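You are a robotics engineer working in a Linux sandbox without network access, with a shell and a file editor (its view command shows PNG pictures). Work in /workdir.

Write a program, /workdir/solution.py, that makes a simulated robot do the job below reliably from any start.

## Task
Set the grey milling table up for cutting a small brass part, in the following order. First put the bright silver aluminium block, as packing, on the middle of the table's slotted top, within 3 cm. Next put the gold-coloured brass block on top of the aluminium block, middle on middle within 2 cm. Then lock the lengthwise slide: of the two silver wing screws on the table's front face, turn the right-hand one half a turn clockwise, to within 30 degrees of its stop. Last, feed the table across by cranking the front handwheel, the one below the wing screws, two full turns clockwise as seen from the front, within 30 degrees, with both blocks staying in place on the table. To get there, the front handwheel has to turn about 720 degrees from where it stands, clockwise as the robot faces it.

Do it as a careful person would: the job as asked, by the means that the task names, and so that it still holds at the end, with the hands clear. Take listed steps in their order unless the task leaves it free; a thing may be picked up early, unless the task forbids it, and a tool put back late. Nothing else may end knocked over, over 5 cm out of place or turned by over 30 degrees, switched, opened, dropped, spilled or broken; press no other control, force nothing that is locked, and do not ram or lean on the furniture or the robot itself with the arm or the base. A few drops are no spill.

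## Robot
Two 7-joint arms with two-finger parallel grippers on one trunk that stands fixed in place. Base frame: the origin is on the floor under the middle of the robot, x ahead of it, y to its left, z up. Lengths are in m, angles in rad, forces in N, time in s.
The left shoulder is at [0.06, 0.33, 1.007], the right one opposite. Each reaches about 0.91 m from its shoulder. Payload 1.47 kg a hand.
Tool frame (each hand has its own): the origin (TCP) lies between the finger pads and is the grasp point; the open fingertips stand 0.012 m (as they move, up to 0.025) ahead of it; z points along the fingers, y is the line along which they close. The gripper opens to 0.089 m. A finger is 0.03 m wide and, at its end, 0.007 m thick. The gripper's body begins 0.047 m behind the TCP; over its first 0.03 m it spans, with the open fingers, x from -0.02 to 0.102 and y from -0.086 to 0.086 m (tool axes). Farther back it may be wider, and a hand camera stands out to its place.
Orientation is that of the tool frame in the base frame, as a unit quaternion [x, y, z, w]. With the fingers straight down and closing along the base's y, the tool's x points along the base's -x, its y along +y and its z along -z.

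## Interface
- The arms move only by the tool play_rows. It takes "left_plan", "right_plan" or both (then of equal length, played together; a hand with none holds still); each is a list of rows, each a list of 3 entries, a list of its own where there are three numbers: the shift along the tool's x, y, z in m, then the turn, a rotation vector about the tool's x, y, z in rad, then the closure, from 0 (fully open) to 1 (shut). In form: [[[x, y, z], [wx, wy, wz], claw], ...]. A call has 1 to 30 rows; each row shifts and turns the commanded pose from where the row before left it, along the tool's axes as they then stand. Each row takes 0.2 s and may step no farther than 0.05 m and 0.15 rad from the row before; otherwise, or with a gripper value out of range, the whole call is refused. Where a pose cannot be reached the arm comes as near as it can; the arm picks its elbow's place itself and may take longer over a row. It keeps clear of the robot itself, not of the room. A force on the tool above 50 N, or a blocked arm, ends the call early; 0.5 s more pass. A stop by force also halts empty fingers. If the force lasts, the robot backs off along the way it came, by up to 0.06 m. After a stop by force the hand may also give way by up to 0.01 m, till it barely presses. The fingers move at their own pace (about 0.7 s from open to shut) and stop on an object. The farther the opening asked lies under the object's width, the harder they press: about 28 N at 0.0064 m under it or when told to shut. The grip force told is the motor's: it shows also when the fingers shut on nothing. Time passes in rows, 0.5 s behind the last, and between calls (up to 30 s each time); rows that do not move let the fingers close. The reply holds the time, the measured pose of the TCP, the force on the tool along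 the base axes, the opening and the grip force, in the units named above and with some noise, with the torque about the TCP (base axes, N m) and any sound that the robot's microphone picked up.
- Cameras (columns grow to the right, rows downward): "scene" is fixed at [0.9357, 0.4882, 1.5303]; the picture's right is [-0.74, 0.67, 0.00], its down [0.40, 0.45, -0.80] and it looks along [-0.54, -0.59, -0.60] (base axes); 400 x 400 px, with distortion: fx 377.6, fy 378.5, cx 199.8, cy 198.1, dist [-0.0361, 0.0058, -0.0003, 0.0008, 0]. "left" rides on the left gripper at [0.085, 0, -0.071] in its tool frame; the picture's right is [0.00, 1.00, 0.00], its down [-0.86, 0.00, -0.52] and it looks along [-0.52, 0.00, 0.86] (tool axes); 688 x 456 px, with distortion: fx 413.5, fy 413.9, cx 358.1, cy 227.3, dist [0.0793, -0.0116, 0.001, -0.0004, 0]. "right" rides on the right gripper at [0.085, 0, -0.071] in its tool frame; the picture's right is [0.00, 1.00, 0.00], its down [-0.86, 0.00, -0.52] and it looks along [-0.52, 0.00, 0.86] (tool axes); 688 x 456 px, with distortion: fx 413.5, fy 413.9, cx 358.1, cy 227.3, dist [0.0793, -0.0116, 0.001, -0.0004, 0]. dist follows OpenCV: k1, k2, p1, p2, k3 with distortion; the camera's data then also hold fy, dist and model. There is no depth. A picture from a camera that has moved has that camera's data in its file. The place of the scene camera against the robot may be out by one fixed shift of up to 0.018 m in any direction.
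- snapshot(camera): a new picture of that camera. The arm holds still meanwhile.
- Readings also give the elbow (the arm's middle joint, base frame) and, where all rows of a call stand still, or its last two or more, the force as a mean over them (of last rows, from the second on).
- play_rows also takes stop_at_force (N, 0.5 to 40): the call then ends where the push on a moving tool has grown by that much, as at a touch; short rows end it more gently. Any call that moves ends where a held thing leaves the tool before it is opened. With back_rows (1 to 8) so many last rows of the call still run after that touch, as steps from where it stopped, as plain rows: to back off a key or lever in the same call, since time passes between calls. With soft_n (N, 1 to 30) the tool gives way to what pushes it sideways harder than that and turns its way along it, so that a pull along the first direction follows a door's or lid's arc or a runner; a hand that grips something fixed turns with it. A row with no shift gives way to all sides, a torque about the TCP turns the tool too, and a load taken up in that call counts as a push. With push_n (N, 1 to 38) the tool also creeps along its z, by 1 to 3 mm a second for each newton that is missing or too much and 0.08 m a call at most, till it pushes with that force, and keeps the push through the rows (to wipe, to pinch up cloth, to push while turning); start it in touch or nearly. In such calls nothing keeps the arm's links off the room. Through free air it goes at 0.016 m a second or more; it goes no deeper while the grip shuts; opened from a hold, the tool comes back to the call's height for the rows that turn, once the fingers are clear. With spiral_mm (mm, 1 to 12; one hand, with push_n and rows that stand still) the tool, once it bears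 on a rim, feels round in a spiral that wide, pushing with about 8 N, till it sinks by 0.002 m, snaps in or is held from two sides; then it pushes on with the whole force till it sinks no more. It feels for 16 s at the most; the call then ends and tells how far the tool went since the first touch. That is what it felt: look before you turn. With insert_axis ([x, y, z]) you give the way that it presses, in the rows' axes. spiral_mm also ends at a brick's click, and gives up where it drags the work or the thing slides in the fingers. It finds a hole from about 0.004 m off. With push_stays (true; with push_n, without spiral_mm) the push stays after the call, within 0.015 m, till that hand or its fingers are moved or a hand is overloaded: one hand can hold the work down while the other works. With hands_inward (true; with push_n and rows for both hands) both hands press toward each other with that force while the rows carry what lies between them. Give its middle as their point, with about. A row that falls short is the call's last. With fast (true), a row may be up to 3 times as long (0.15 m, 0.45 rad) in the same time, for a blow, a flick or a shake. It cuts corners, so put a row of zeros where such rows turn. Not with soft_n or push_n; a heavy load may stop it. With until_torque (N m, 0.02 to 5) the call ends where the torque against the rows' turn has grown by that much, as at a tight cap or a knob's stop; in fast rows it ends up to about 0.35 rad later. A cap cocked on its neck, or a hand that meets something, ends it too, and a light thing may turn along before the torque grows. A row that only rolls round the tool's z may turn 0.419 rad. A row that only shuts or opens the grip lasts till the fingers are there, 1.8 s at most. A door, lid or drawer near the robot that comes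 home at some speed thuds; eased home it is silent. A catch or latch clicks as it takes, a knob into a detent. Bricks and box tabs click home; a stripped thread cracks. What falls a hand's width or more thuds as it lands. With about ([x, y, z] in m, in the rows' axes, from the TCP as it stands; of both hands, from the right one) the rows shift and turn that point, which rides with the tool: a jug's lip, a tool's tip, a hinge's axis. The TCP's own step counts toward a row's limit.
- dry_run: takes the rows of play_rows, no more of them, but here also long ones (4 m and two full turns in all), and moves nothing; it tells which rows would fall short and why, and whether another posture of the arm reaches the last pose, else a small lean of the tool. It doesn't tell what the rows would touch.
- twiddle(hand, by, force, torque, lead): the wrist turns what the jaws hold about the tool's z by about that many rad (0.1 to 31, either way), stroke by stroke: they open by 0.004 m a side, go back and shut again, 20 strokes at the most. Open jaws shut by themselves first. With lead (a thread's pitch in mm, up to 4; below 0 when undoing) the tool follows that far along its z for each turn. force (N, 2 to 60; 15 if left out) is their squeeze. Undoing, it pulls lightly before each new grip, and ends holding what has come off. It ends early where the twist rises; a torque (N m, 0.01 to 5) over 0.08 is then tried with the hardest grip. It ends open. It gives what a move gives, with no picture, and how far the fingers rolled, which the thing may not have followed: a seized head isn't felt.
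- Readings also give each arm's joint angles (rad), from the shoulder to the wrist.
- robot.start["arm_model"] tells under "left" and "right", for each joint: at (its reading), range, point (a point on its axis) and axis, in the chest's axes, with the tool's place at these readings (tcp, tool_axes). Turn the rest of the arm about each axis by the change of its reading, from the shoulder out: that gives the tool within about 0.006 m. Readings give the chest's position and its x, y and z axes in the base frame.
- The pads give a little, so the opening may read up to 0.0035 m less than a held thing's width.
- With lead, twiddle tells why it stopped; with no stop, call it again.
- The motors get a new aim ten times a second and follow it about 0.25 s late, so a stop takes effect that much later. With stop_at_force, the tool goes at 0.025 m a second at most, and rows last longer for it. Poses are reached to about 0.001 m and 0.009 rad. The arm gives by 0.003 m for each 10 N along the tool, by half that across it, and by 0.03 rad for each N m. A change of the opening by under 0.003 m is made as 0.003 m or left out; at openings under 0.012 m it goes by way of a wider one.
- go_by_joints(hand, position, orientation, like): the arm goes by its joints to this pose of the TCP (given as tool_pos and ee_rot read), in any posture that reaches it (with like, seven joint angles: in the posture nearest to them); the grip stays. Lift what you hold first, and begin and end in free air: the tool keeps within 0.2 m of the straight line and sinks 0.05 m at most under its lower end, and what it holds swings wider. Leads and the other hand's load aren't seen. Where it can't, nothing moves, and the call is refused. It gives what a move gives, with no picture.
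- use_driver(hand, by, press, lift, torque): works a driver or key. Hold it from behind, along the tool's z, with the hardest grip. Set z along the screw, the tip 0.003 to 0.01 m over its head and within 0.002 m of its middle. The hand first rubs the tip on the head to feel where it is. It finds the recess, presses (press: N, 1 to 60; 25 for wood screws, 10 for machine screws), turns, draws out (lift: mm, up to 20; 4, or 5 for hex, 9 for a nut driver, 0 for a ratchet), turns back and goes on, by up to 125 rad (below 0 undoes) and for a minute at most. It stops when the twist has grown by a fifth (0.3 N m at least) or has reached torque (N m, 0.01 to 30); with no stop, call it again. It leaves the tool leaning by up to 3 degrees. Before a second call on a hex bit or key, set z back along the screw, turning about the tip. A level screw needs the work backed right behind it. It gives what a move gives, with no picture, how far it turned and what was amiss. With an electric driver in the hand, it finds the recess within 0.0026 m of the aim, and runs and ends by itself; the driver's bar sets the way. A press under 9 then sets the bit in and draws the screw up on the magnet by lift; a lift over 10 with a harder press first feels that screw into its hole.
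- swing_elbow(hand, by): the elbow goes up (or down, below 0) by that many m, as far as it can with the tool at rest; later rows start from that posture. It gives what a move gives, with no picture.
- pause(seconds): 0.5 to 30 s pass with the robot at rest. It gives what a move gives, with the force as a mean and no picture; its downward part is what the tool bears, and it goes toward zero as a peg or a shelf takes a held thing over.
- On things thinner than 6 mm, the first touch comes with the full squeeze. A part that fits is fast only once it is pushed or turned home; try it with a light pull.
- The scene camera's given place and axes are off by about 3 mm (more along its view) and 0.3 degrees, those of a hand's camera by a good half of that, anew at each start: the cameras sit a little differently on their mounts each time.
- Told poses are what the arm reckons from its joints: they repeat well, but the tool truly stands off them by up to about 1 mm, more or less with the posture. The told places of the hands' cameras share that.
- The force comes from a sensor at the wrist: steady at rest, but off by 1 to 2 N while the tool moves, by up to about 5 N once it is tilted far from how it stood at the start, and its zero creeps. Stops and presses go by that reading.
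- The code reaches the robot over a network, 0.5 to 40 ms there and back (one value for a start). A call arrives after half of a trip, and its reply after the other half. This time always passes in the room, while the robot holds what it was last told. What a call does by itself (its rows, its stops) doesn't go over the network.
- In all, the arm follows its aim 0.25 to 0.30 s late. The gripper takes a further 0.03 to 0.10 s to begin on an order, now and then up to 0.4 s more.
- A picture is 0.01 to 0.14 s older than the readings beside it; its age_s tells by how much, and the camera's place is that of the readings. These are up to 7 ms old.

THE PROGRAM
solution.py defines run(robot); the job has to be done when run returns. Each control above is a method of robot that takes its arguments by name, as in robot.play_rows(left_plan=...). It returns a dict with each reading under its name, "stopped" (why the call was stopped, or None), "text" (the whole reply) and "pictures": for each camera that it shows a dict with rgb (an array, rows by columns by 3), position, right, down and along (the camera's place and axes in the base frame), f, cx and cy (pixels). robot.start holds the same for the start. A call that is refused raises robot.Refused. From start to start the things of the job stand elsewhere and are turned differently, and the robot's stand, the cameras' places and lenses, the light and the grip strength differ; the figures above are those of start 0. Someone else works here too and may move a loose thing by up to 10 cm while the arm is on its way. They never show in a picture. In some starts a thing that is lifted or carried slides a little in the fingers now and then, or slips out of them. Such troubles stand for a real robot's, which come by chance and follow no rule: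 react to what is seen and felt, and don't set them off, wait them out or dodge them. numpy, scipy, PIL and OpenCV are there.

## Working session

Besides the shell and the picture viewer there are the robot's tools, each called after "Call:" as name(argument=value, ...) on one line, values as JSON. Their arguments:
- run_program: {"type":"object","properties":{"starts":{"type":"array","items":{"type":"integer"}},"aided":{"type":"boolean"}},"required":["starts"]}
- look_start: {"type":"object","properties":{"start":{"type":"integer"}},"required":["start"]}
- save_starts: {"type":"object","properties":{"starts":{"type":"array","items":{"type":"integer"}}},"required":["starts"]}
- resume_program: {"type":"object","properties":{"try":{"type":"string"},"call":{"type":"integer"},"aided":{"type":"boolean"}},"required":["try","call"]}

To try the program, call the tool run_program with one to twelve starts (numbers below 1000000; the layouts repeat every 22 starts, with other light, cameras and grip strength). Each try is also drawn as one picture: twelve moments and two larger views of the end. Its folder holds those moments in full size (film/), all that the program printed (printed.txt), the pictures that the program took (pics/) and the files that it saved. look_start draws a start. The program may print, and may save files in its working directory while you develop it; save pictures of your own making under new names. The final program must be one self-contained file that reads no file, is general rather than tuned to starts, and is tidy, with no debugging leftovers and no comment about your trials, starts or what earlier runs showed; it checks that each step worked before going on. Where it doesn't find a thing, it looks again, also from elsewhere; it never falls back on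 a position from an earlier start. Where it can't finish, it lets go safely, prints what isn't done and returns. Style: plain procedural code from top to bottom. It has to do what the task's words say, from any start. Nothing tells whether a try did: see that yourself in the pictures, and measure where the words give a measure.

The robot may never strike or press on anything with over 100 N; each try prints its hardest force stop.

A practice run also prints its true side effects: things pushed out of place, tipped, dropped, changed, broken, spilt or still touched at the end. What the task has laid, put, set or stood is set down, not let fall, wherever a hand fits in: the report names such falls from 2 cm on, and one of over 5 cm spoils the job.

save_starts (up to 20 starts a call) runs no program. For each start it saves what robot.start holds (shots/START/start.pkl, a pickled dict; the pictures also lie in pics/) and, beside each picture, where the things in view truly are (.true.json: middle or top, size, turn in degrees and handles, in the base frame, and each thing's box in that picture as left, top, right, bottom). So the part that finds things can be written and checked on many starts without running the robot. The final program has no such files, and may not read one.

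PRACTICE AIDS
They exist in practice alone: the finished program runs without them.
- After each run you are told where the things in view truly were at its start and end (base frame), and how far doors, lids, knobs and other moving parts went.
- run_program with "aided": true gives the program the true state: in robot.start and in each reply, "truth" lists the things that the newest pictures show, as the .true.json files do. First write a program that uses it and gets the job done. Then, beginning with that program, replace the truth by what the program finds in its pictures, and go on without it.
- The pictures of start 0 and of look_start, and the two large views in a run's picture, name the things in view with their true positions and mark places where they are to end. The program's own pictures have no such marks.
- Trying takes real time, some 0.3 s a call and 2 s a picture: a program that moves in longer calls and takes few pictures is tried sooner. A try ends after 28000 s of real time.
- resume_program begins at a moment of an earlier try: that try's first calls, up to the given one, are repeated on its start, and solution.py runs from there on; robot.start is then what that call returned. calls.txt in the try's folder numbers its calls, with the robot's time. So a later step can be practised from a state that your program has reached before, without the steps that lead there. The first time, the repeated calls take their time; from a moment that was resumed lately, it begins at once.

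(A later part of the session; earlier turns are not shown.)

Call:
run_program(starts=[1], aided=true)

```text
start 1: the program ran to its end; ended at 370 s after 165 calls; force stops 0; side effects: none; picture: runs/012_start1/film.png
truly, at the start (base frame, m): aluminium block middle [0.512, -0.165, 0.895], turned 113.0 degrees; slotted table top top [0.715, 0.047, 1.012], turned -90.0 degrees; brass block middle [0.494, -0.051, 0.892], turned -90.0 degrees; right wing screw middle [0.614, 0.009, 0.981], turned to 0.0 degrees (shut 0.0, open 180.0); front handwheel middle [0.547, 0.061, 0.946], turned to -0.1 degrees (shut 0.0, open 360.0); front handwheel grip middle [0.504, 0.092, 0.934], turned to 0.0 degrees (shut 0.0, open 360.0); left wing screw middle [0.614, 0.1, 0.981], turned to 0.0 degrees (shut 0.0, open 180.0); steel bush middle [0.51, -0.26, 0.895], turned -90.0 degrees; end handwheel middle [0.714, -0.228, 0.989], turned to 0.0 degrees (shut 0.0, open 360.0)
truly, at the end (base frame, m): aluminium block middle [0.714, 0.046, 1.027], turned 120.0 degrees; slotted table top top [0.715, 0.047, 1.012], turned -90.0 degrees; brass block middle [0.714, 0.046, 1.055], turned -60.0 degrees; right wing screw middle [0.614, 0.009, 0.981], turned to 0.0 degrees (shut 0.0, open 180.0); front handwheel middle [0.547, 0.061, 0.946], turned to -0.1 degrees (shut 0.0, open 360.0); left wing screw middle [0.614, 0.1, 0.981], turned to 0.0 degrees (shut 0.0, open 180.0); slotted table middle [0.715, 0.039, 0.995], slid to -0.0 (shut -0.095, open 0.115); front handwheel grip middle [0.504, 0.092, 0.934], turned to 0.0 degrees (shut 0.0, open 360.0); saddle middle [0.714, 0.055, 0.966], slid to -0.0 (shut -0.025, open 0.075); cross slide table middle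 [0.693, 0.055, 0.94], turned -90.0 degrees; long board middle [0.638, 0.004, 0.897], turned -90.0 degrees; mitred board middle [0.726, 0.082, 0.897], turned -90.0 degrees; end handwheel middle [0.714, -0.228, 0.989], turned to 0.0 degrees (shut 0.0, open 360.0); flange nut middle [0.539, 0.45, 0.89], turned 77.0 degrees; short clamp bolt middle [0.543, 0.466, 0.891], turned 77.0 degrees; nylon offcut middle [0.531, 0.392, 0.881], turned -65.0 degrees
truly, parts that move: right wing screw turns from 0 (shut) to 180 (open) degrees: 0 at the start, 0 to 0 on the way, 0 at the end; front handwheel turns from 0 (shut) to 360 (open) degrees: -0.1 at the start, -0.1 to -0.1 on the way, -0.1 at the end; front handwheel grip turns from 0 (shut) to 360 (open) degrees: 0 at the start, 0 to 0 on the way, 0 at the end; left wing screw turns from 0 (shut) to 180 (open) degrees: 0 at the start, 0 to 0 on the way, 0 at the end; end handwheel turns from 0 (shut) to 360 (open) degrees: 0 at the start, 0 to 0 on the way, 0 at the end; short bolt's clamp plate slides from 0 (shut) to 66 (open) mm: 11 at the start, 11 to 11 on the way, 11 at the end; long bolt's clamp plate slides from 0 (shut) to 76 (open) mm: 31.5 at the start, 31.5 to 31.5 on the way, 31.5 at the end; caliper slider slides from 0 (shut) to 150 (open) mm: 0 at the start, 0 to 0 on the way, 0 at the end
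Stopped: the blocks could not be stacked. Not done: stack the blocks, lock the slide, feed the table across, check the blocks.
```

```bash
cd /workdir; ls; ls runs/012_start1; wc -l dev/part1.py dev/part2.py dev/shim.py; cat dev/build.sh; head -c 9000 runs/012_start1/log.txt
```

```text
dev
pics
runs
shots
solution.py
start0
view
calls.txt
film
film.png
log.txt
pics
printed.txt
snaps.pkl
solution.py
  427 dev/part1.py
  513 dev/part2.py
   41 dev/shim.py
  981 total
#!/bin/bash
cd /workdir; cat dev/part1.py dev/part2.py > dev/full.py
if [ "$1" = final ]; then cp dev/full.py solution.py; else cat dev/full.py dev/shim.py > solution.py; fi
python -m pyflakes dev/full.py 2>/dev/null; python -c "import ast;ast.parse(open('solution.py').read())"
1 t5.9 l 26 p [0.3802, 0.4203, 1.2302] F [0.7, -0.3, -1.6] Tx 0.06 w 0.0888 0.1 q [0.1, -1.0, -0.2, 2.3, -0.1, 1.1, -0.1]  
2 t11.6 r 26 p [0.38, -0.4499, 1.2294] F [0.0, 0.4, 0.8] Tx -0.03 w 0.0888 0.0 q [0.1, -0.9, -0.3, 2.2, -0.1, 1.1, -0.2]  
3 t14.0 r 9 p [0.4209, -0.0995, 1.1997] F [0.4, 0.2, 1.0] Tx -0.01 w 0.0888 0.2 q [0.1, -0.8, 0.5, 2.4, -0.0, 0.6, 0.4]  
4 snap right {'alumin': [0.512, -0.165, 0.895], 'brass ': [0.494, -0.051, 0.892], 'right ': 0.0, 'front ': -0.1}
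  > guess_machine  [0.712, 0.048, 1.012, 0.0, 0.0, 0.0] (4.8s)
  > fit_machine  [0.7139, 0.0479, 1.0109, 0.3512, 0.0007, 0.001] [0.0006, 0.0002, -0.0, -0.0009, 0.0003, 0.0002] 0.9653 (0.2s)
5 t21.9 r 6 p [0.5818, 0.0369, 1.1728] F [0.0, 0.3, 0.5] Tx -0.03 w 0.0888 0.1 q [-0.4, 0.2, 1.3, 1.7, -1.0, 0.9, 1.1]  
6 snap right {'alumin': [0.512, -0.165, 0.895], 'brass ': [0.494, -0.051, 0.892], 'right ': 0.0, 'front ': -0.1}
7 t24.7 r 7 p [0.6059, -0.0509, 1.1117] F [0.3, 0.0, 0.9] Tx -0.08 w 0.0888 0.1 q [-1.1, 0.6, 1.6, 2.1, -1.2, 0.1, 0.6]  
8 snap right {'alumin': [0.512, -0.165, 0.895], 'brass ': [0.494, -0.051, 0.892], 'right ': 0.0, 'front ': -0.1}
  > fit_machine  [0.7138, 0.0465, 1.0127, -0.3005, 0.0001, -0.0] [-0.0, 0.0018, -0.0005, -0.0046, -0.0013, -0.0077] 0.9421 (0.5s)
9 t27.8 r 10 p [0.4195, -0.1333, 1.1035] F [-0.1, 0.3, 1.1] Tx -0.03 w 0.0888 0.1 q [-1.8, 0.7, 2.7, 2.4, -0.9, 1.2, 1.3]  
10 snap right {'alumin': [0.512, -0.165, 0.895], 'brass ': [0.494, -0.051, 0.892], 'right ': 0.0, 'front ': -0.1}
11 t29.8 r 7 p [0.371, -0.2226, 1.0847] F [0.1, 0.1, 1.2] Tx -0.06 w 0.0888 0.1 q [-1.9, 1.6, 2.5, 2.9, -1.1, 1.1, 0.6]  
12 snap right {'alumin': [0.512, -0.165, 0.895], 'brass ': [0.494, -0.051, 0.892], 'right ': 0.0, 'front ': -0.1}
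  > find_block brass brass [0.494, -0.0514, 0.8932] yaw 0 h 0.025 sc 0.72 TRUE e[0.0, -0.4, 1.2] tilt 0 (1.7s)
  > find_block aluminium aluminium [0.5121, -0.1661, 0.8957] yaw 22 h 0.03 sc 0.81 TRUE e[0.1, -1.1, 0.7] tilt 0 (1.6s)
  > choose_grasp  {'yaw': '22.3', 'width': '0.04', 'shift': '0.0', 'opening': '0.062'} (0.0s)
13 t35.1 r 8 p [0.4577, -0.1892, 0.9657] F [-0.1, 0.3, 1.1] Tx -0.06 w 0.062 0.1 q [-1.8, 1.1, 2.0, 2.7, -1.6, 0.7, 1.0]  
14 snap right {'alumin': [0.512, -0.165, 0.895], 'brass ': [0.494, -0.051, 0.892], 'right ': 0.0, 'front ': -0.1}
  > refine aluminium [0.5116, -0.1654, 0.8957] yaw 22 h 0.03 sc 0.82 TRUE e[-0.4, -0.4, 0.7] tilt 0
  > choose_grasp  {'yaw': '22.3', 'width': '0.04', 'shift': '0.0', 'opening': '0.062'} (0.0s)
15 t38.7 r 15 p [0.5074, -0.1678, 0.9129] F [0.0, 0.3, 1.0] Tx -0.06 w 0.062 0.2 q [-1.5, 1.0, 1.7, 2.6, -1.9, 0.7, 1.2]  
16 t40.1 r 2 p [0.5071, -0.1676, 0.9131] F [-0.2, 0.2, 0.6] Tx -0.03 w 0.04 27.7 q [-1.5, 1.0, 1.7, 2.6, -1.9, 0.7, 1.2]  
  > pick_up  {'yaw': '22.3', 'width': '0.04', 'shift': '0.0', 'opening': '0.062', 'origin': '[0.5116, -0.1654, 0.8807]'} (0.1s)
17 t44.6 r 20 p [0.7083, 0.0444, 1.0745] F [-0.1, 0.1, -1.1] Tx -0.05 w 0.04 27.6 q [-0.3, 0.9, 1.4, 1.4, -1.3, 0.8, 0.6]  
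18 t46.4 r 6 p [0.7092, 0.0424, 1.0532] F [0.0, 0.0, -1.1] Tx -0.04 w 0.04 27.8 q [-0.3, 0.9, 1.3, 1.4, -1.4, 0.8, 0.7]  
19 t48.5 r 10 p [0.709, 0.0434, 1.0475] F [0.6, 0.3, 1.0] Tx -0.1 w 0.04 27.8 q [-0.3, 0.9, 1.3, 1.4, -1.4, 0.8, 0.7] stopped in row 8 (right hand): the force on the tool changed by as much as was asked; the commanded pose now lies on the row's line, as far along as the tool got ["stopped in row 8 (right hand): the force on the tool changed by as much as was asked; the commanded pose now lies on the row's line, as far along as the tool got"]
20 t49.9 r 2 p [0.709, 0.0434, 1.0474] F [0.4, 0.1, 0.7] Tx -0.03 w 0.0616 0.2 q [-0.3, 0.9, 1.3, 1.4, -1.4, 0.8, 0.7]  
21 t51.0 r 2 p [0.6903, 0.0332, 1.0986] F [-0.1, 0.1, 0.6] Tx -0.03 w 0.0616 0.1 q [-0.4, 0.8, 1.4, 1.5, -1.3, 0.8, 0.6]  
22 t52.9 r 5 p [0.5836, 0.0352, 1.1734] F [0.0, 0.5, 0.7] Tx -0.04 w 0.0884 0.0 q [-0.5, 0.4, 1.5, 1.6, -1.2, 1.1, 1.2]  
23 snap right {'alumin': [0.714, 0.046, 1.027], 'brass ': [0.494, -0.051, 0.892], 'right ': 0.0, 'front ': -0.1}
24 t54.9 r 7 p [0.6043, -0.0521, 1.1138] F [-0.3, 0.3, 1.0] Tx -0.09 w 0.0884 0.0 q [-1.1, 0.9, 1.7, 2.1, -1.5, 0.4, 0.7]  
25 snap right {'alumin': [0.714, 0.046, 1.027], 'brass ': [0.494, -0.051, 0.892], 'right ': 0.0, 'front ': -0.1}
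  > fit_machine  [0.714, 0.0466, 1.0125, -0.3003, -0.0001, -0.0002] [-0.0, 0.0018, -0.0004, -0.0046, -0.0013, -0.0077] 0.9036 (0.2s)
  > find_block brass None (8.8s)
  > find_block aluminium aluminium [0.7129, 0.045, 1.0277] yaw 30 h 0.03 sc 0.76 TRUE e[-1.1, -1.0, 0.7] tilt 0 (1.5s)
26 t67.2 r 10 p [0.4191, -0.1328, 1.1041] F [0.2, 0.4, 0.4] Tx -0.03 w 0.0884 0.1 q [-1.6, 0.7, 2.6, 2.3, -1.0, 1.3, 1.3]  
27 snap right {'alumin': [0.714, 0.046, 1.027], 'brass ': [0.494, -0.051, 0.892], 'right ': 0.0, 'front ': -0.1}
28 t69.2 r 7 p [0.3717, -0.2226, 1.0841] F [0.1, 0.1, 0.6] Tx -0.03 w 0.0884 0.1 q [-1.8, 1.7, 2.5, 2.8, -1.2, 1.2, 0.7]  
29 snap right {'alumin': [0.714, 0.046, 1.027], 'brass ': [0.494, -0.051, 0.892], 'right ': 0.0, 'front ': -0.1}
  > find_block brass brass [0.494, -0.0511, 0.893] yaw 0 h 0.025 sc 0.73 TRUE e[-0.0, -0.1, 1.0] tilt 0 (1.5s)
  > find_block aluminium None (9.1s)
  > choose_grasp  {'yaw': '0.0', 'width': '0.025', 'shift': '0.0', 'opening': '0.035'} (0.0s)
30 t81.6 r 10 p [0.4343, -0.0512, 0.967] F [-0.4, -0.1, 0.8] Tx 0.01 w 0.0344 0.2 q [-1.4, 0.4, 2.3, 2.5, -1.4, 0.9, 1.8]  
31 snap right {'alumin': [0.714, 0.046, 1.027], 'brass ': [0.494, -0.051, 0.892], 'right ': 0.0, 'front ': -0.1}
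  > refine brass [0.4927, -0.0511, 0.893] yaw -0 h 0.025 sc 0.78 TRUE e[-1.3, -0.1, 1.0] tilt 0
  > choose_grasp  {'yaw': '-0.288', 'width': '0.025', 'shift': '0.0', 'opening': '0.035'} (0.0s)
32 t85.2 r 15 p [0.4872, -0.0508, 0.9138] F [0.1, 0.2, 0.7] Tx -0.01 w 0.0344 0.1 q [-1.4, 0.0, 2.1, 2.4, -1.4, 0.5, 1.9]  
33 t86.4 r 2 p [0.487, -0.0509, 0.9137] F [-0.1, 0.0, 0.6] Tx 0.0 w 0.0248 27.4 q [-1.4, 0.0, 2.1, 2.4, -1.4, 0.5, 1.9]  
  > pick_up  {'yaw': '-0.288', 'width': '0.025', 'shift': '0.0', 'opening': '0.035', 'origin': '[0.4927, -0.0511, 0.8805]'} (0.1s)
34 t89.8 r 14 p [0.6032, -0.0178, 1.1095] F [-0.1, 0.1, -1.9] Tx -0.05 w 0.0248 28.2 q [-0.9, 0.5, 1.6, 1.9, -0.9, 0.6, 0.6]  
35 snap right {'alumin': [0.714, 0.046, 1.027], 'brass ': [0.609, -0.014, 1.088], 'right ': 0.0, 'front ': -0.1}
  > refine aluminium [0.713, 0.0451, 1.0277] yaw 29 h 0.03 sc 0.82 TRUE e[-1.0, -0.9, 0.7] tilt 0
36 t91.8 r 7 p [0.7073, 0.0418, 1.1056] F [-0.1, -0.1, -1.8] Tx -0.04 w 0.0248 27.7 q [-0.2, 0.7, 1.1, 1.4, -1.0, 0.7, 0.5]  
37 t93.5 r 6 p [0.7073, 0.0414, 1.0831] F [0.5, 0.1, -1.6] Tx -0.05 w 0.0248 27.8 q [-0.3, 0.7, 1.1, 1.4, -1.0, 0.7, 0.6]  
38 t95.8 r 9 p [0.7076, 0.0424, 1.0759] F [0.0, 0.1, -0.7] Tx -0.05 w 0.0248 28.1 q [-0.3, 0.7, 1.1, 1.4, -1.1, 0.7, 0.6] stopped in row 9 (right hand): the force on the tool changed by as much as was asked; the commanded pose now lies on the row's line, as far along as the tool got ["stopped in row 9 (right hand): the force on the tool changed by as much as was asked; the commanded pose now lies on the row's line, as far along as the tool got"]
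39 t97.0 r 2 p [0.7076, 0.0424, 1.0759] F [0.1, 0.1, 0.7] Tx -0.04 w 0.0344 0.0 q [-0.3, 0.7, 1.1, 1.4, -1.1, 0.7, 0.6]  
40 t98.0 r 2 p [0.6889, 0.0318, 1.1271] F [0.3, 0.1, 1.0] Tx -0.05 w 0.0344 0.0 q [-0.3, 0.6, 1.2, 1.4, -0.9, 0.7, 0.5]  
41 t99.5 r 4 p [0.5839, 0.0352, 1.1733] F [0.1, 0.4, 0.7] Tx -0.01 w 0.0888 0.1 q [-0.3, 0.2, 1.2, 1.7, -0.9, 0.9, 1.1]  
42 snap right {'alumin': [0.714, 0.046, 1.027], 'brass ': [0.714, 0.046, 1.055], 'right ': 0.0, 'front ': -0.1}
43 t101.6 r 7 p [0.6044, -0.0519, 1.1141] F [0.5, 0.4, 0.9] Tx -0.09 w 0.0888 0.0 q [0.1, -0.1, 0.4, 2.1, 1.4, 0.2, -1.5]  
44 snap right {'alumin': [0.714, 0.046, 1.027], 'brass ': [0.714, 0.046, 1.055], 'right ': 0.0, 'front ': -0.1}
  > fit_machine  [0.7137, 0.047, 1.0124, -0.2464, -0.0001, -0.0002] [-0.0, 0.0018, -0.0004, -0.0046, -0.0013, -0.0077] 0.8737 (0.2s)
  > find_block brass brass [0.7127, 0.0454, 1.055] yaw 30 h 0.025 sc 0.63 TRUE e[-1.3, -0.6, 0.0] tilt 0 (1.4s)
  > find_block aluminium aluminium [0.6056, -0.0149, 1.0325] yaw 90 h 0.04 sc 0.59 TRUE e[-108.4, -60.9, 5.5] tilt 0 (4.1s)
  > choose_grasp  {'yaw': '-0.468', 'width': '0.06', 'shift': '0.0', 'opening': '0.082'} (0.0s)
45 t109.3 r 9 p [0.549, -0.0145, 1.0954] F [0.0, 0.2, 0.5] Tx 0.0 w 0.0816 0.2 q [-0.8, -0.5, 1.4, 2.1, 0.0, 0.5, 0.6]  
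46 snap right {'alumin': [0.714, 0.046, 1.027], 'brass ': [0.714, 0.046, 1.055], 'right ': 0.0, 'front ': -0.1}
  > refine aluminium [0.6056, -0.0152, 1.0325] yaw 88 h 0.04 sc 0.43 TRUE e[-108.4, -61.2, 5.5] tilt 0
  > find_block aluminium aluminium [0.5982, -0.0268, 1.0325] yaw 90 h 0.04 sc 0.64 TRUE e[-115.8, -72.8, 5.5] tilt 0 (0.9s)
  > choose_grasp  {'yaw': '-0.468', 'width': '0.06', 'shift': '0.0', 'opening': '0.082'} (0.0s)
47 t111.0 r 1 p [0.5409, -0.0261, 1.0966] F [-0.2, 0.3, 0.7] Tx 0.0 w 0.0816 0.1 q [-0.8, -0.5, 1.3, 2.1, 0.1, 0.5, 0.6]  
48 snap right 
```

```bash
cd /workdir; cat dev/part1.py
```

```text
"""Set the milling table up: stack the two blocks, lock the slide, crank the cross feed.

Lengths are in metres and angles in degrees. The machine's frame has its origin on the
middle of the slotted top, x from the front to the back, y to the left and z up.
"""
import itertools

import cv2
import numpy as np
from scipy.ndimage import gaussian_filter1d
from scipy.optimize import least_squares
from scipy.spatial.transform import Rotation

X, Y, Z = np.eye(3)

# The machine's build, in its own frame, with both slides centred.
FRONT = -0.085
SLOTS = (-0.051, 0.0, 0.051)
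SLOT_HALF = 0.0058
LAND_END = 0.175
POCKET_ENDS = (-0.2087, 0.2162)
BOARD_TOP = -0.097
BENCH_TOP = -0.132
PLATE = np.array([-0.1235, 0.0142, -0.0652])        # green bearing plate of the front wheel
PLATE_HALF = np.array([0.009, 0.0535, 0.0195])
PLATE_ROUNDING = 0.0024
SCREW = np.array([-0.0855, -0.0374, -0.0305])       # right wing screw, where it enters the saddle
WING = np.array([[-0.0105, 0.0076], [-0.0175, 0.0151], [-0.0200, 0.0164], [-0.0240, 0.0153],
                 [-0.0253, 0.0133], [-0.0240, 0.0099], [-0.0185, 0.0045]])   # along, from the axis
CRANK = np.array([-0.2195, 0.0142, -0.0656])        # the wheel's axis, level with the crank's grip
CRANK_RADIUS = 0.0332
GRIP_RADIUS = 0.008
FEED = 0.006                                        # how far two turns move the table

SOLIDS = [([-0.086, -0.225, -0.077], [0.086, 0.230, 0.0]),           # table and saddle
          ([-0.115, -0.115, -0.097], [0.086, 0.130, -0.058]),        # foot
          ([-0.133, -0.040, -0.086], [-0.085, 0.070, -0.014]),       # plate and wing screws
          ([-0.195, -0.028, -0.108], [-0.133, 0.056, -0.024]),       # front wheel
          ([-0.245, -0.028, -0.108], [-0.195, 0.056, -0.024]),       # sweep of its crank
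          ([-0.045, -0.400, -0.070], [0.045, -0.225, 0.020]),        # end wheel
          ([-0.121, -0.375, -0.132], [0.060, 0.290, -0.097])]        # boards

BLOCKS = {"aluminium": (0.060, 0.040, 0.030), "brass": (0.050, 0.025, 0.025)}
LIKELY, CERTAIN = 0.48, 0.62                        # how clearly a block's edges have to show

# The hand, in the tool's frame.
FULL_OPENING = 0.0889
CAMERA = np.array([0.085, 0.0, -0.071])
SIGHT = np.array([-0.39, 0.0, 0.92])                # a line of sight that passes above the fingers
HAND_BOXES = [([-0.030, -0.051, -0.160], [0.030, 0.051, -0.047]),    # body
              ([-0.057, -0.017, -0.122], [-0.030, 0.017, -0.083]),   # motor
              ([0.030, -0.020, -0.100], [0.110, 0.020, -0.064])]     # camera
SHOULDERS = {"left": np.array([0.06, 0.33, 1.007]), "right": np.array([0.06, -0.33, 1.007])}
PARKING = {"left": np.array([0.38, 0.42, 1.23]), "right": np.array([0.38, -0.45, 1.23])}


# ---------------------------------------------------------------- geometry

def turned(axis, degrees):
    return Rotation.from_rotvec(np.multiply.outer(np.radians(degrees), axis)).as_matrix()


def unit(vectors):
    return vectors / np.maximum(np.linalg.norm(vectors, axis=-1, keepdims=True), 1e-12)


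def wrapped(angle, period=360):
    return (angle + period / 2) % period - period / 2


def spoke(angle):
    """A direction in the machine's front plane: 0 is left, and the angle grows clockwise."""
    return np.multiply.outer(np.cos(np.radians(angle)), Y) + np.multiply.outer(np.sin(np.radians(angle)), Z)


def on_table(machine, points):
    """Base-frame place of points that ride with the table. A machine is x, y, z, yaw and the
    offset of its foot from the table along x and y."""
    return machine[:3] + np.asarray(points) @ turned(Z, machine[3]).T


def on_foot(machine, points):
    return on_table(machine, points + machine[4] * X + machine[5] * Y)


def on_saddle(machine, points):
    return on_table(machine, points + machine[5] * Y)


def tip_length(width):
    """How far the fingertips stand ahead of the TCP at this opening."""
    return np.sqrt(0.055 ** 2 - (width / 2 - 0.0105) ** 2) - 0.030


def finger_boxes(width):
    """Pad, backing and link of the finger on the tool's +y side, as opposite corners."""
    half, tip = width / 2, tip_length(width)
    knuckle = np.interp(width, [0, 0.04, FULL_OPENING], [0.051, 0.070, 0.086])
    return [([-0.016, half, tip - 0.042], [0.016, half + 0.007, tip]),
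            ([-0.009, half, tip - 0.050], [0.009, half + 0.013, tip - 0.011]),
            ([-0.014, half, tip - 0.080], [0.014, knuckle, tip - 0.052])]


def box_points(low, high, count=2):
    return np.array(list(itertools.product(*np.linspace(low, high, count).T)))


# ---------------------------------------------------------------- pictures

def make_view(hand, picture, readings):
    """A hand camera's picture with its calibration, its gradients and what the fingers leave free."""
    view = {key: np.array(picture[key], float) for key in ("position", "f", "fy", "cx", "cy", "dist")}
    view["axes"] = np.array([picture[key] for key in ("right", "down", "along")], float)
    view["hand"] = hand
    view["rgb"] = rgb = np.asarray(picture["rgb"], np.float32)
    smooth = cv2.GaussianBlur(rgb, (0, 0), 1.0)
    view["gradient"] = [cv2.Sobel(smooth, cv2.CV_32F, 1 - k, k, scale=0.125) for k in (0, 1)]
    red, green = rgb[..., 0], np.ascontiguousarray(rgb[..., 1])
    view["light"] = green
    view["green"] = 400 * (green - red) / (green + red + 40)
    free = np.zeros(rgb.shape[:2], np.uint8)
    free[3:-3, 5:-3] = 1
    position, rotation = pose_in(readings, hand)
    for side, box in itertools.product((1, -1), finger_boxes(readings[hand + "_gripper_width"])):
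        outline = project(view, position + (box_points(*box) * [1, side, 1]) @ rotation.T)
        cv2.fillConvexPoly(free, cv2.convexHull(np.round(outline).astype(np.int32)), 0)
    view["free"] = cv2.erode(free, np.ones((9, 9), np.uint8)).astype(np.float32)
    return view


def pose_in(readings, hand):
    return np.array(readings[hand + "_tool_pos"]), Rotation.from_quat(readings[hand + "_ee_rot"]).as_matrix()


def remounted(view, error):
    """The view with its camera shifted and turned on its mount."""
    return dict(view, position=view["position"] + error[:3] @ view["axes"],
                axes=Rotation.from_rotvec(error[3:]).as_matrix() @ view["axes"])


def project(view, points):
    local = (points - view["position"]) @ view["axes"].T
    depth = np.maximum(local[..., 2], 0.005)
    x, y = local[..., 0] / depth, local[..., 1] / depth
    k1, k2, p1, p2, k3 = view["dist"]
    r2 = np.minimum(x * x + y * y, 2.0)
    radial = 1 + r2 * (k1 + r2 * (k2 + r2 * k3))
    u = x * radial + 2 * p1 * x * y + p2 * (r2 + 2 * x * x)
    v = y * radial + p1 * (r2 + 2 * y * y) + 2 * p2 * x * y
    return np.stack([view["f"] * u + view["cx"], view["fy"] * v + view["cy"]], -1)


def sample(image, pixels):
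    grid = np.clip(pixels, -1e4, 1e4).astype(np.float32).reshape(-1, pixels.shape[-2], 2)
    return cv2.remap(image, grid, None, cv2.INTER_LINEAR).reshape(pixels.shape[:-1] + image.shape[2:])


def edge_support(view, starts, ends):
    """For straight edges in space: how clearly the picture shows each (0 to 1), and its visible
    length in pixels."""
    along = np.linspace(0.08, 0.92, 12)[:, None]
    pixels = project(view, starts[..., None, :] * (1 - along) + ends[..., None, :] * along)
    chord = pixels[..., -1, :] - pixels[..., 0, :]
    normal = unit(chord)[..., ::-1] * [1, -1]
    free = sample(view["free"], pixels)
    across = sum(sample(view["gradient"][k], pixels) * normal[..., k, None, None] for k in (0, 1))
    across = (across * free[..., None]).reshape(across.shape[:-2] + (3, 4, 3)).sum(-2)
    contrast = np.linalg.norm(across, axis=-1) / 4
    count = np.maximum(free.sum(-1), 1)
    return (contrast / (contrast + 5)).sum(-1) * 4 / count, np.linalg.norm(chord, axis=-1) * free.mean(-1)


def mean_support(parts):
    """The length-weighted mean over (support, length) pairs; edges lie along the last axis."""
    support, length = (np.concatenate(column, -1) for column in zip(*parts))
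    return (support * length).sum(-1) / (length.sum(-1) + 10)


# ---------------------------------------------------------------- finding the machine

def guess_machine(views):
    """Slide the pattern of red slots and green plate over the pictures; the best place."""
    cell = 0.004
    grid = np.stack(np.meshgrid(np.arange(0.30, 1.05, cell), np.arange(-0.60, 0.60, cell), [0.0],
                                indexing="ij"), -1)[:, :, 0]
    stencil = np.stack(np.meshgrid(np.arange(-55, 56) * cell, np.arange(-65, 66) * cell, [0.0], indexing="ij"), -1)[:, :, 0]
    patterns = {}
    for yaw in range(-30, 31, 3):
        local = stencil @ turned(Z, yaw)
        x, y = np.abs(local[..., 0]), np.abs(local[..., 1])
        in_slot = np.min([np.abs(local[..., 0] - slot) for slot in SLOTS], 0) < SLOT_HALF
        red = (x < 0.075) & (y < 0.21) & (in_slot | (y > LAND_END))
        plate = np.max(np.abs(local - PLATE)[..., :2] - PLATE_HALF[:2], -1)
        patterns[yaw] = [(inner / inner.sum() - (outer & ~inner) / (outer & ~inner).sum()).astype(np.float32)
                         for inner, outer in ((red, (x < 0.085) & (y < 0.225)), (plate < 0, plate < 0.025))]
    best = (-np.inf, None)
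    for height in np.arange(0.94, 1.09, 0.008):
        maps = []
        for drop, sign, threshold in ((0.0, -1, 80), (PLATE[2] + 0.01, 1, 25)):
            pixels = [project(view, grid + (height + drop) * Z) for view in views]
            free = [sample(view["free"], uv) for view, uv in zip(views, pixels)]
            hits = [(sign * sample(view["green"], uv) > threshold) * ok for view, uv, ok in zip(views, pixels, free)]
            maps.append((sum(hits) / np.maximum(sum(free), 1)).astype(np.float32))
        for yaw, pattern in patterns.items():
            red, green = (cv2.filter2D(image, -1, kernel, borderType=cv2.BORDER_CONSTANT)
                          for image, kernel in zip(maps, pattern))
            score = red + 0.5 * green
            place = np.unravel_index(np.argmax(score), score.shape)
            if score[place] > best[0]:
                best = (score[place], np.array([*grid[place][:2], height, yaw, 0.0, 0.0]))
    return best[1]


def table_edges():
    """Points on the edges of the table's light top: place, direction and the way to the light side."""
    lines = [([FRONT, -0.2, 0], [FRONT, 0.2, 0], X)]
    for slot, side in itertools.product(SLOTS, (1, -1)):
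        lines.append(([slot + side * SLOT_HALF, -0.17, 0], [slot + side * SLOT_HALF, 0.17, 0], side * X))
    for slot, side in itertools.product(SLOTS[:2], (1, -1)):
        lines.append(([slot + 0.01, side * LAND_END, 0], [slot + 0.041, side * LAND_END, 0], -side * Y))
    for end in POCKET_ENDS:
        lines.append(([-0.065, end, 0], [0.065, end, 0], np.sign(end) * Y))
    return np.array([(point, unit(np.subtract(b, a)), inward) for a, b, inward in lines
                     for point in np.linspace(a, b, 8 + int(80 * np.linalg.norm(np.subtract(b, a))))])


def plate_edges(eye):
    """Like table_edges, for the outline of the green plate as seen from eye (machine's frame)."""
    points = []
    for along, one, other in ((X, Y, Z), (Y, Z, X), (Z, X, Y)):
        for a, b in itertools.product((one, -one), (other, -other)):
            middle = PLATE + (a + b) * (PLATE_HALF - PLATE_ROUNDING)
            if ((eye - middle) @ a > 0) != ((eye - middle) @ b > 0):
                outward = unit(np.cross(along, eye - middle))
                outward *= np.sign(outward @ (a + b))
                half = 0.9 * (PLATE_HALF @ along - PLATE_ROUNDING)
                points += [(middle + PLATE_ROUNDING * outward + along * t, along, -outward)
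                           for t in np.linspace(-half, half, 6 + int(half / 0.002))]
    return np.array(points)


def match_edges(view, channel, edges, place, reach):
    """Look for each edge point within reach pixels across its edge: points found, pixels, normals."""
    points, along, inward = edges[:, 0], edges[:, 1], edges[:, 2]
    pixels = project(view, place(points))
    tangent = unit(project(view, place(points + 0.001 * along)) - pixels)
    normal = tangent[:, ::-1] * [1, -1]
    normal *= np.sign(np.sum(normal * (project(view, place(points + 0.001 * inward)) - pixels), 1))[:, None]
    steps = np.arange(-reach - 3, reach + 3.1, 0.5)
    lines = pixels[:, None] + steps[:, None] * normal[:, None]
    profile = sum(sample(view[channel], lines + t * tangent[:, None]) for t in (-1.5, 0, 1.5)) / 3
    slope = 2 * gaussian_filter1d(profile, 1.6, axis=1, order=1)
    peak = 6 + np.argmax(slope[:, 6:-6], axis=1)
    before, top, after = (slope[np.arange(len(peak)), peak + k] for k in (-1, 0, 1))
    offset = steps[peak] + 0.25 * (before - after) / np.minimum(before - 2 * top + after, -1e-6)
    free = sample(view["free"], lines).min(1) > 0.99
    good = free & (top > 5) & (top > before) & (top >= after)
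    return points[good], (pixels + offset[:, None] * normal)[good], normal[good], free.sum()


def fit_machine(views, machine, mount, slack):
    """Fit the machine's edges to one camera's views, together with that camera's error on its mount,
    which may change by about slack. Returns both, and the share of the edges that were found in place."""
    def misses(values, matches):
        return np.concatenate([np.sum((project(remounted(view, values[6:]), place(values, points)) - pixels)
                                      * normals, 1) for view, place, points, pixels, normals, _ in matches])

    spread = np.array([0.05, 0.05, 0.02, 10, 0.01, 0.01] + [slack] * 3 + [2 * slack] * 3)
    values = prior = np.concatenate([machine, mount])
    for reach in (12, 7, 4, 2):
        matches = []
        for view in views:
            eye = (view["position"] - on_foot(values, np.zeros(3))) @ turned(Z, values[3])
            parts = [("green", plate_edges(eye), on_foot)] + [("light", table_edges(), on_table)] * int(eye[2] > 0.06)
            for channel, edges, place in parts:
                matches.append((view, place) + match_edges(remounted(view, values[6:]), channel, edges,
                                                           lambda points: place(values, points), reach))
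        values = least_squares(lambda v: np.concatenate([misses(v, matches), (v - prior) / spread]), values,
                               loss="soft_l1", f_scale=0.7, x_scale=spread, max_nfev=15).x
    share = np.sum(np.abs(misses(values, matches)) < 1.2) / max(sum(match[-1] for match in matches), 200)
    return values[:6], values[6:], share


def best_angle(angles, scores):
    best = np.argmax(scores)
    return angles[best], scores[best]


def wing_angle(views, machine):
    """The angle of the right screw's wings (as in spoke, up to half turns) and how well it shows."""
    angles = np.arange(0, 180, 1.5)
    parts = []
    for view, half_turn in itertools.product(views, (0, 180)):
        outline = on_saddle(machine, SCREW + WING[:, :1] * X + WING[:, 1:] * spoke(angles + half_turn)[:, None])
        trials = [edge_support(view, *(ends + shift * spoke(angles + 90)[:, None] for ends in (outline[:, :-1], outline[:, 1:])))
                  for shift in (-0.001, 0.001)]
        parts.append((np.maximum(trials[0][0], trials[1][0]), trials[0][1]))
    return best_angle(angles, mean_support(parts))


def crank_angle(views, machine):
    """The angle of the crank's grip, a bright round bar, about the wheel's axis and how well it shows."""
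    angles = np.arange(0, 360, 1.0)
    middles = on_foot(machine, CRANK + CRANK_RADIUS * spoke(angles))
    along = turned(Z, machine[3]) @ X
    across = np.linspace(-1.6, 1.6, 25)
    bar = np.sqrt(np.maximum(1 - across ** 2, 0))
    bar = unit(bar - bar.mean())
    scores = []
    for view in views:
        aside = unit(np.cross(along, view["position"] - middles))
        pixels = project(view, middles[:, None, None] + np.linspace(-0.017, 0.023, 11)[:, None, None] * along
                         + GRIP_RADIUS * across[:, None] * aside[:, None, None])
        rows = np.log(sample(view["light"], pixels) + 10)
        rows -= rows.mean(-1, keepdims=True)
        likeness = rows @ bar / (np.linalg.norm(rows, axis=-1) + 0.3)
        scores.append((likeness * sample(view["free"], pixels).min(-1)).mean(-1))
    return best_angle(angles, np.mean(scores, 0))


# ---------------------------------------------------------------- finding the blocks

CORNERS = box_points([-0.5] * 3, [0.5] * 3)
EDGES = np.array([(a, b) for a, b in itertools.combinations(CORNERS, 2) if np.sum(a != b) == 1])


def block_support(views, centres, yaws, size):
    """How well the pictures show the edges of an upright box, for many places and yaws at once."""
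    rotations = turned(Z, yaws)
    ends = centres[:, None, None] + np.einsum("nij,ekj->neki", rotations, EDGES * size)
    parts = []
    for view in views:
        eyes = np.einsum("nji,nj->ni", rotations, view["position"] - centres)
        faces = EDGES.sum(1)
        in_sight = np.any(faces * eyes[:, None] > size / 2 + 0.004, axis=-1)
        support, length = edge_support(view, ends[:, :, 0], ends[:, :, 1])
        parts.append((support, length * in_sight))
    return mean_support(parts)


def refine_block(views, block, stride=0.003):
    """Shift and turn a block until its edges fit the pictures best."""
    centre, yaw = block["centre"], block["yaw"]
    moves = box_points([-1] * 3, [1] * 3, 3)
    for step in stride * np.array([1, 1, 0.5, 0.5, 0.25, 0.12]):
        centres, yaws = centre + step * moves * [1, 1, 0], yaw + 1200 * step * moves[:, 2]
        scores = block_support(views, centres, yaws, block["size"])
        centre, yaw = centres[np.argmax(scores)], yaws[np.argmax(scores)]
    return dict(block, centre=centre, yaw=yaw, score=scores.max())


def block_colour(views, block):
    """The median colour within the block's outline, as shares of red, green and blue."""
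    points = block_points(block, box_points([-0.42] * 3, [0.42] * 3, 5))
    colours = []
    for view in views:
        pixels = project(view, points)[None]
        colours.append(sample(view["rgb"], pixels)[sample(view["free"], pixels) > 0.99])
    colours = np.vstack(colours) + 5
    return np.median(colours / colours.sum(1, keepdims=True), 0) if len(colours) else np.zeros(3)


def block_points(block, fractions):
    return block["centre"] + (fractions * block["size"]) @ turned(Z, block["yaw"]).T


def without(views, block):
    """The views with what this block hides left out."""
    masked = [dict(view, free=view["free"].copy()) for view in views]
    for view in masked:
        outline = project(view, block_points(block, 1.1 * CORNERS))
        cv2.fillConvexPoly(view["free"], cv2.convexHull(np.round(outline).astype(np.int32)), 0)
    return masked


def has_colour(name, shares):
    red, green, blue = shares
    if name == "brass":
        return green - blue > 0.07 and -0.02 < red - green < green - blue
    return green > 0.3 and abs(red - blue) < 0.09


def rectangle_candidates(views, middle, reach, size):
    """Places and yaws within reach of middle where a level rectangle of this size shows at its height."""
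    cell = 0.0015
    span = np.arange(-reach - 0.04, reach + 0.04, cell)
    plane = np.stack(np.meshgrid(span, span, [0.0], indexing="ij"), -1)[:, :, 0]
    within = np.linalg.norm(plane, axis=-1) < reach
    found = []
    for yaw in range(0, 90, 5):
        points = middle + plane @ turned(Z, yaw).T
        slopes = []
        for view in views:
            pixels = project(view, points)
            image, free = sample(view["rgb"], pixels), sample(view["free"], pixels)[..., None]
            slopes.append([cv2.Sobel(image, cv2.CV_32F, k, 1 - k, scale=0.125) * free for k in (0, 1)])
        for quarter, sides in ((0, size[:2]), (90, size[1::-1])):
            score = 1.0
            for axis in (0, 1):
                window = np.roll([1, int(0.85 * sides[1 - axis] / cell)], 1 - axis)
                contrast = [np.linalg.norm(cv2.blur(slope[axis], tuple(map(int, window))), axis=-1) for slope in slopes]
                line = np.mean([cv2.dilate(c / (c + 5), np.ones((2, 2))) for c in contrast], 0) + 0.05
                shift = int(round(sides[axis] / 2 / cell))
                score = score * np.roll(line, shift, axis) * np.roll(line, -shift, axis)
            score = (score * within).astype(np.float32)
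            peaks = np.argwhere((score == cv2.dilate(score, np.ones((9, 9)))) & (score > 0.004))
            found += [(score[i, j], points[i, j], yaw + quarter) for i, j in peaks]
    chosen = []
    for _, point, yaw in sorted(found, key=lambda candidate: -candidate[0])[:400]:
        if all(np.linalg.norm(point - p) > 0.008 or abs(wrapped(yaw - y, 180)) > 15 for p, y in chosen):
            chosen.append((point, yaw))
    return chosen[:12]


def find_block(views, name, spots, reach):
    """The block that fits best within reach of one of the spots, which lie on what may bear it;
    None if nothing is convincing. It may lie flat, on its side or on end."""
    best = {"score": 0.0}
    for order, spot in itertools.product(([0, 1, 2], [0, 2, 1], [1, 2, 0]), spots):
        size = np.array(BLOCKS[name])[order]
        for top, yaw in rectangle_candidates(views, spot + size[2] * Z, reach, size):
            block = refine_block(views, {"name": name, "centre": top - size[2] / 2 * Z, "yaw": yaw, "size": size})
            if block["score"] > best["score"] and has_colour(name, block_colour(views, block)):
                best = block
        if best["score"] > CERTAIN:
            break
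    return best if best["score"] > LIKELY else None
```

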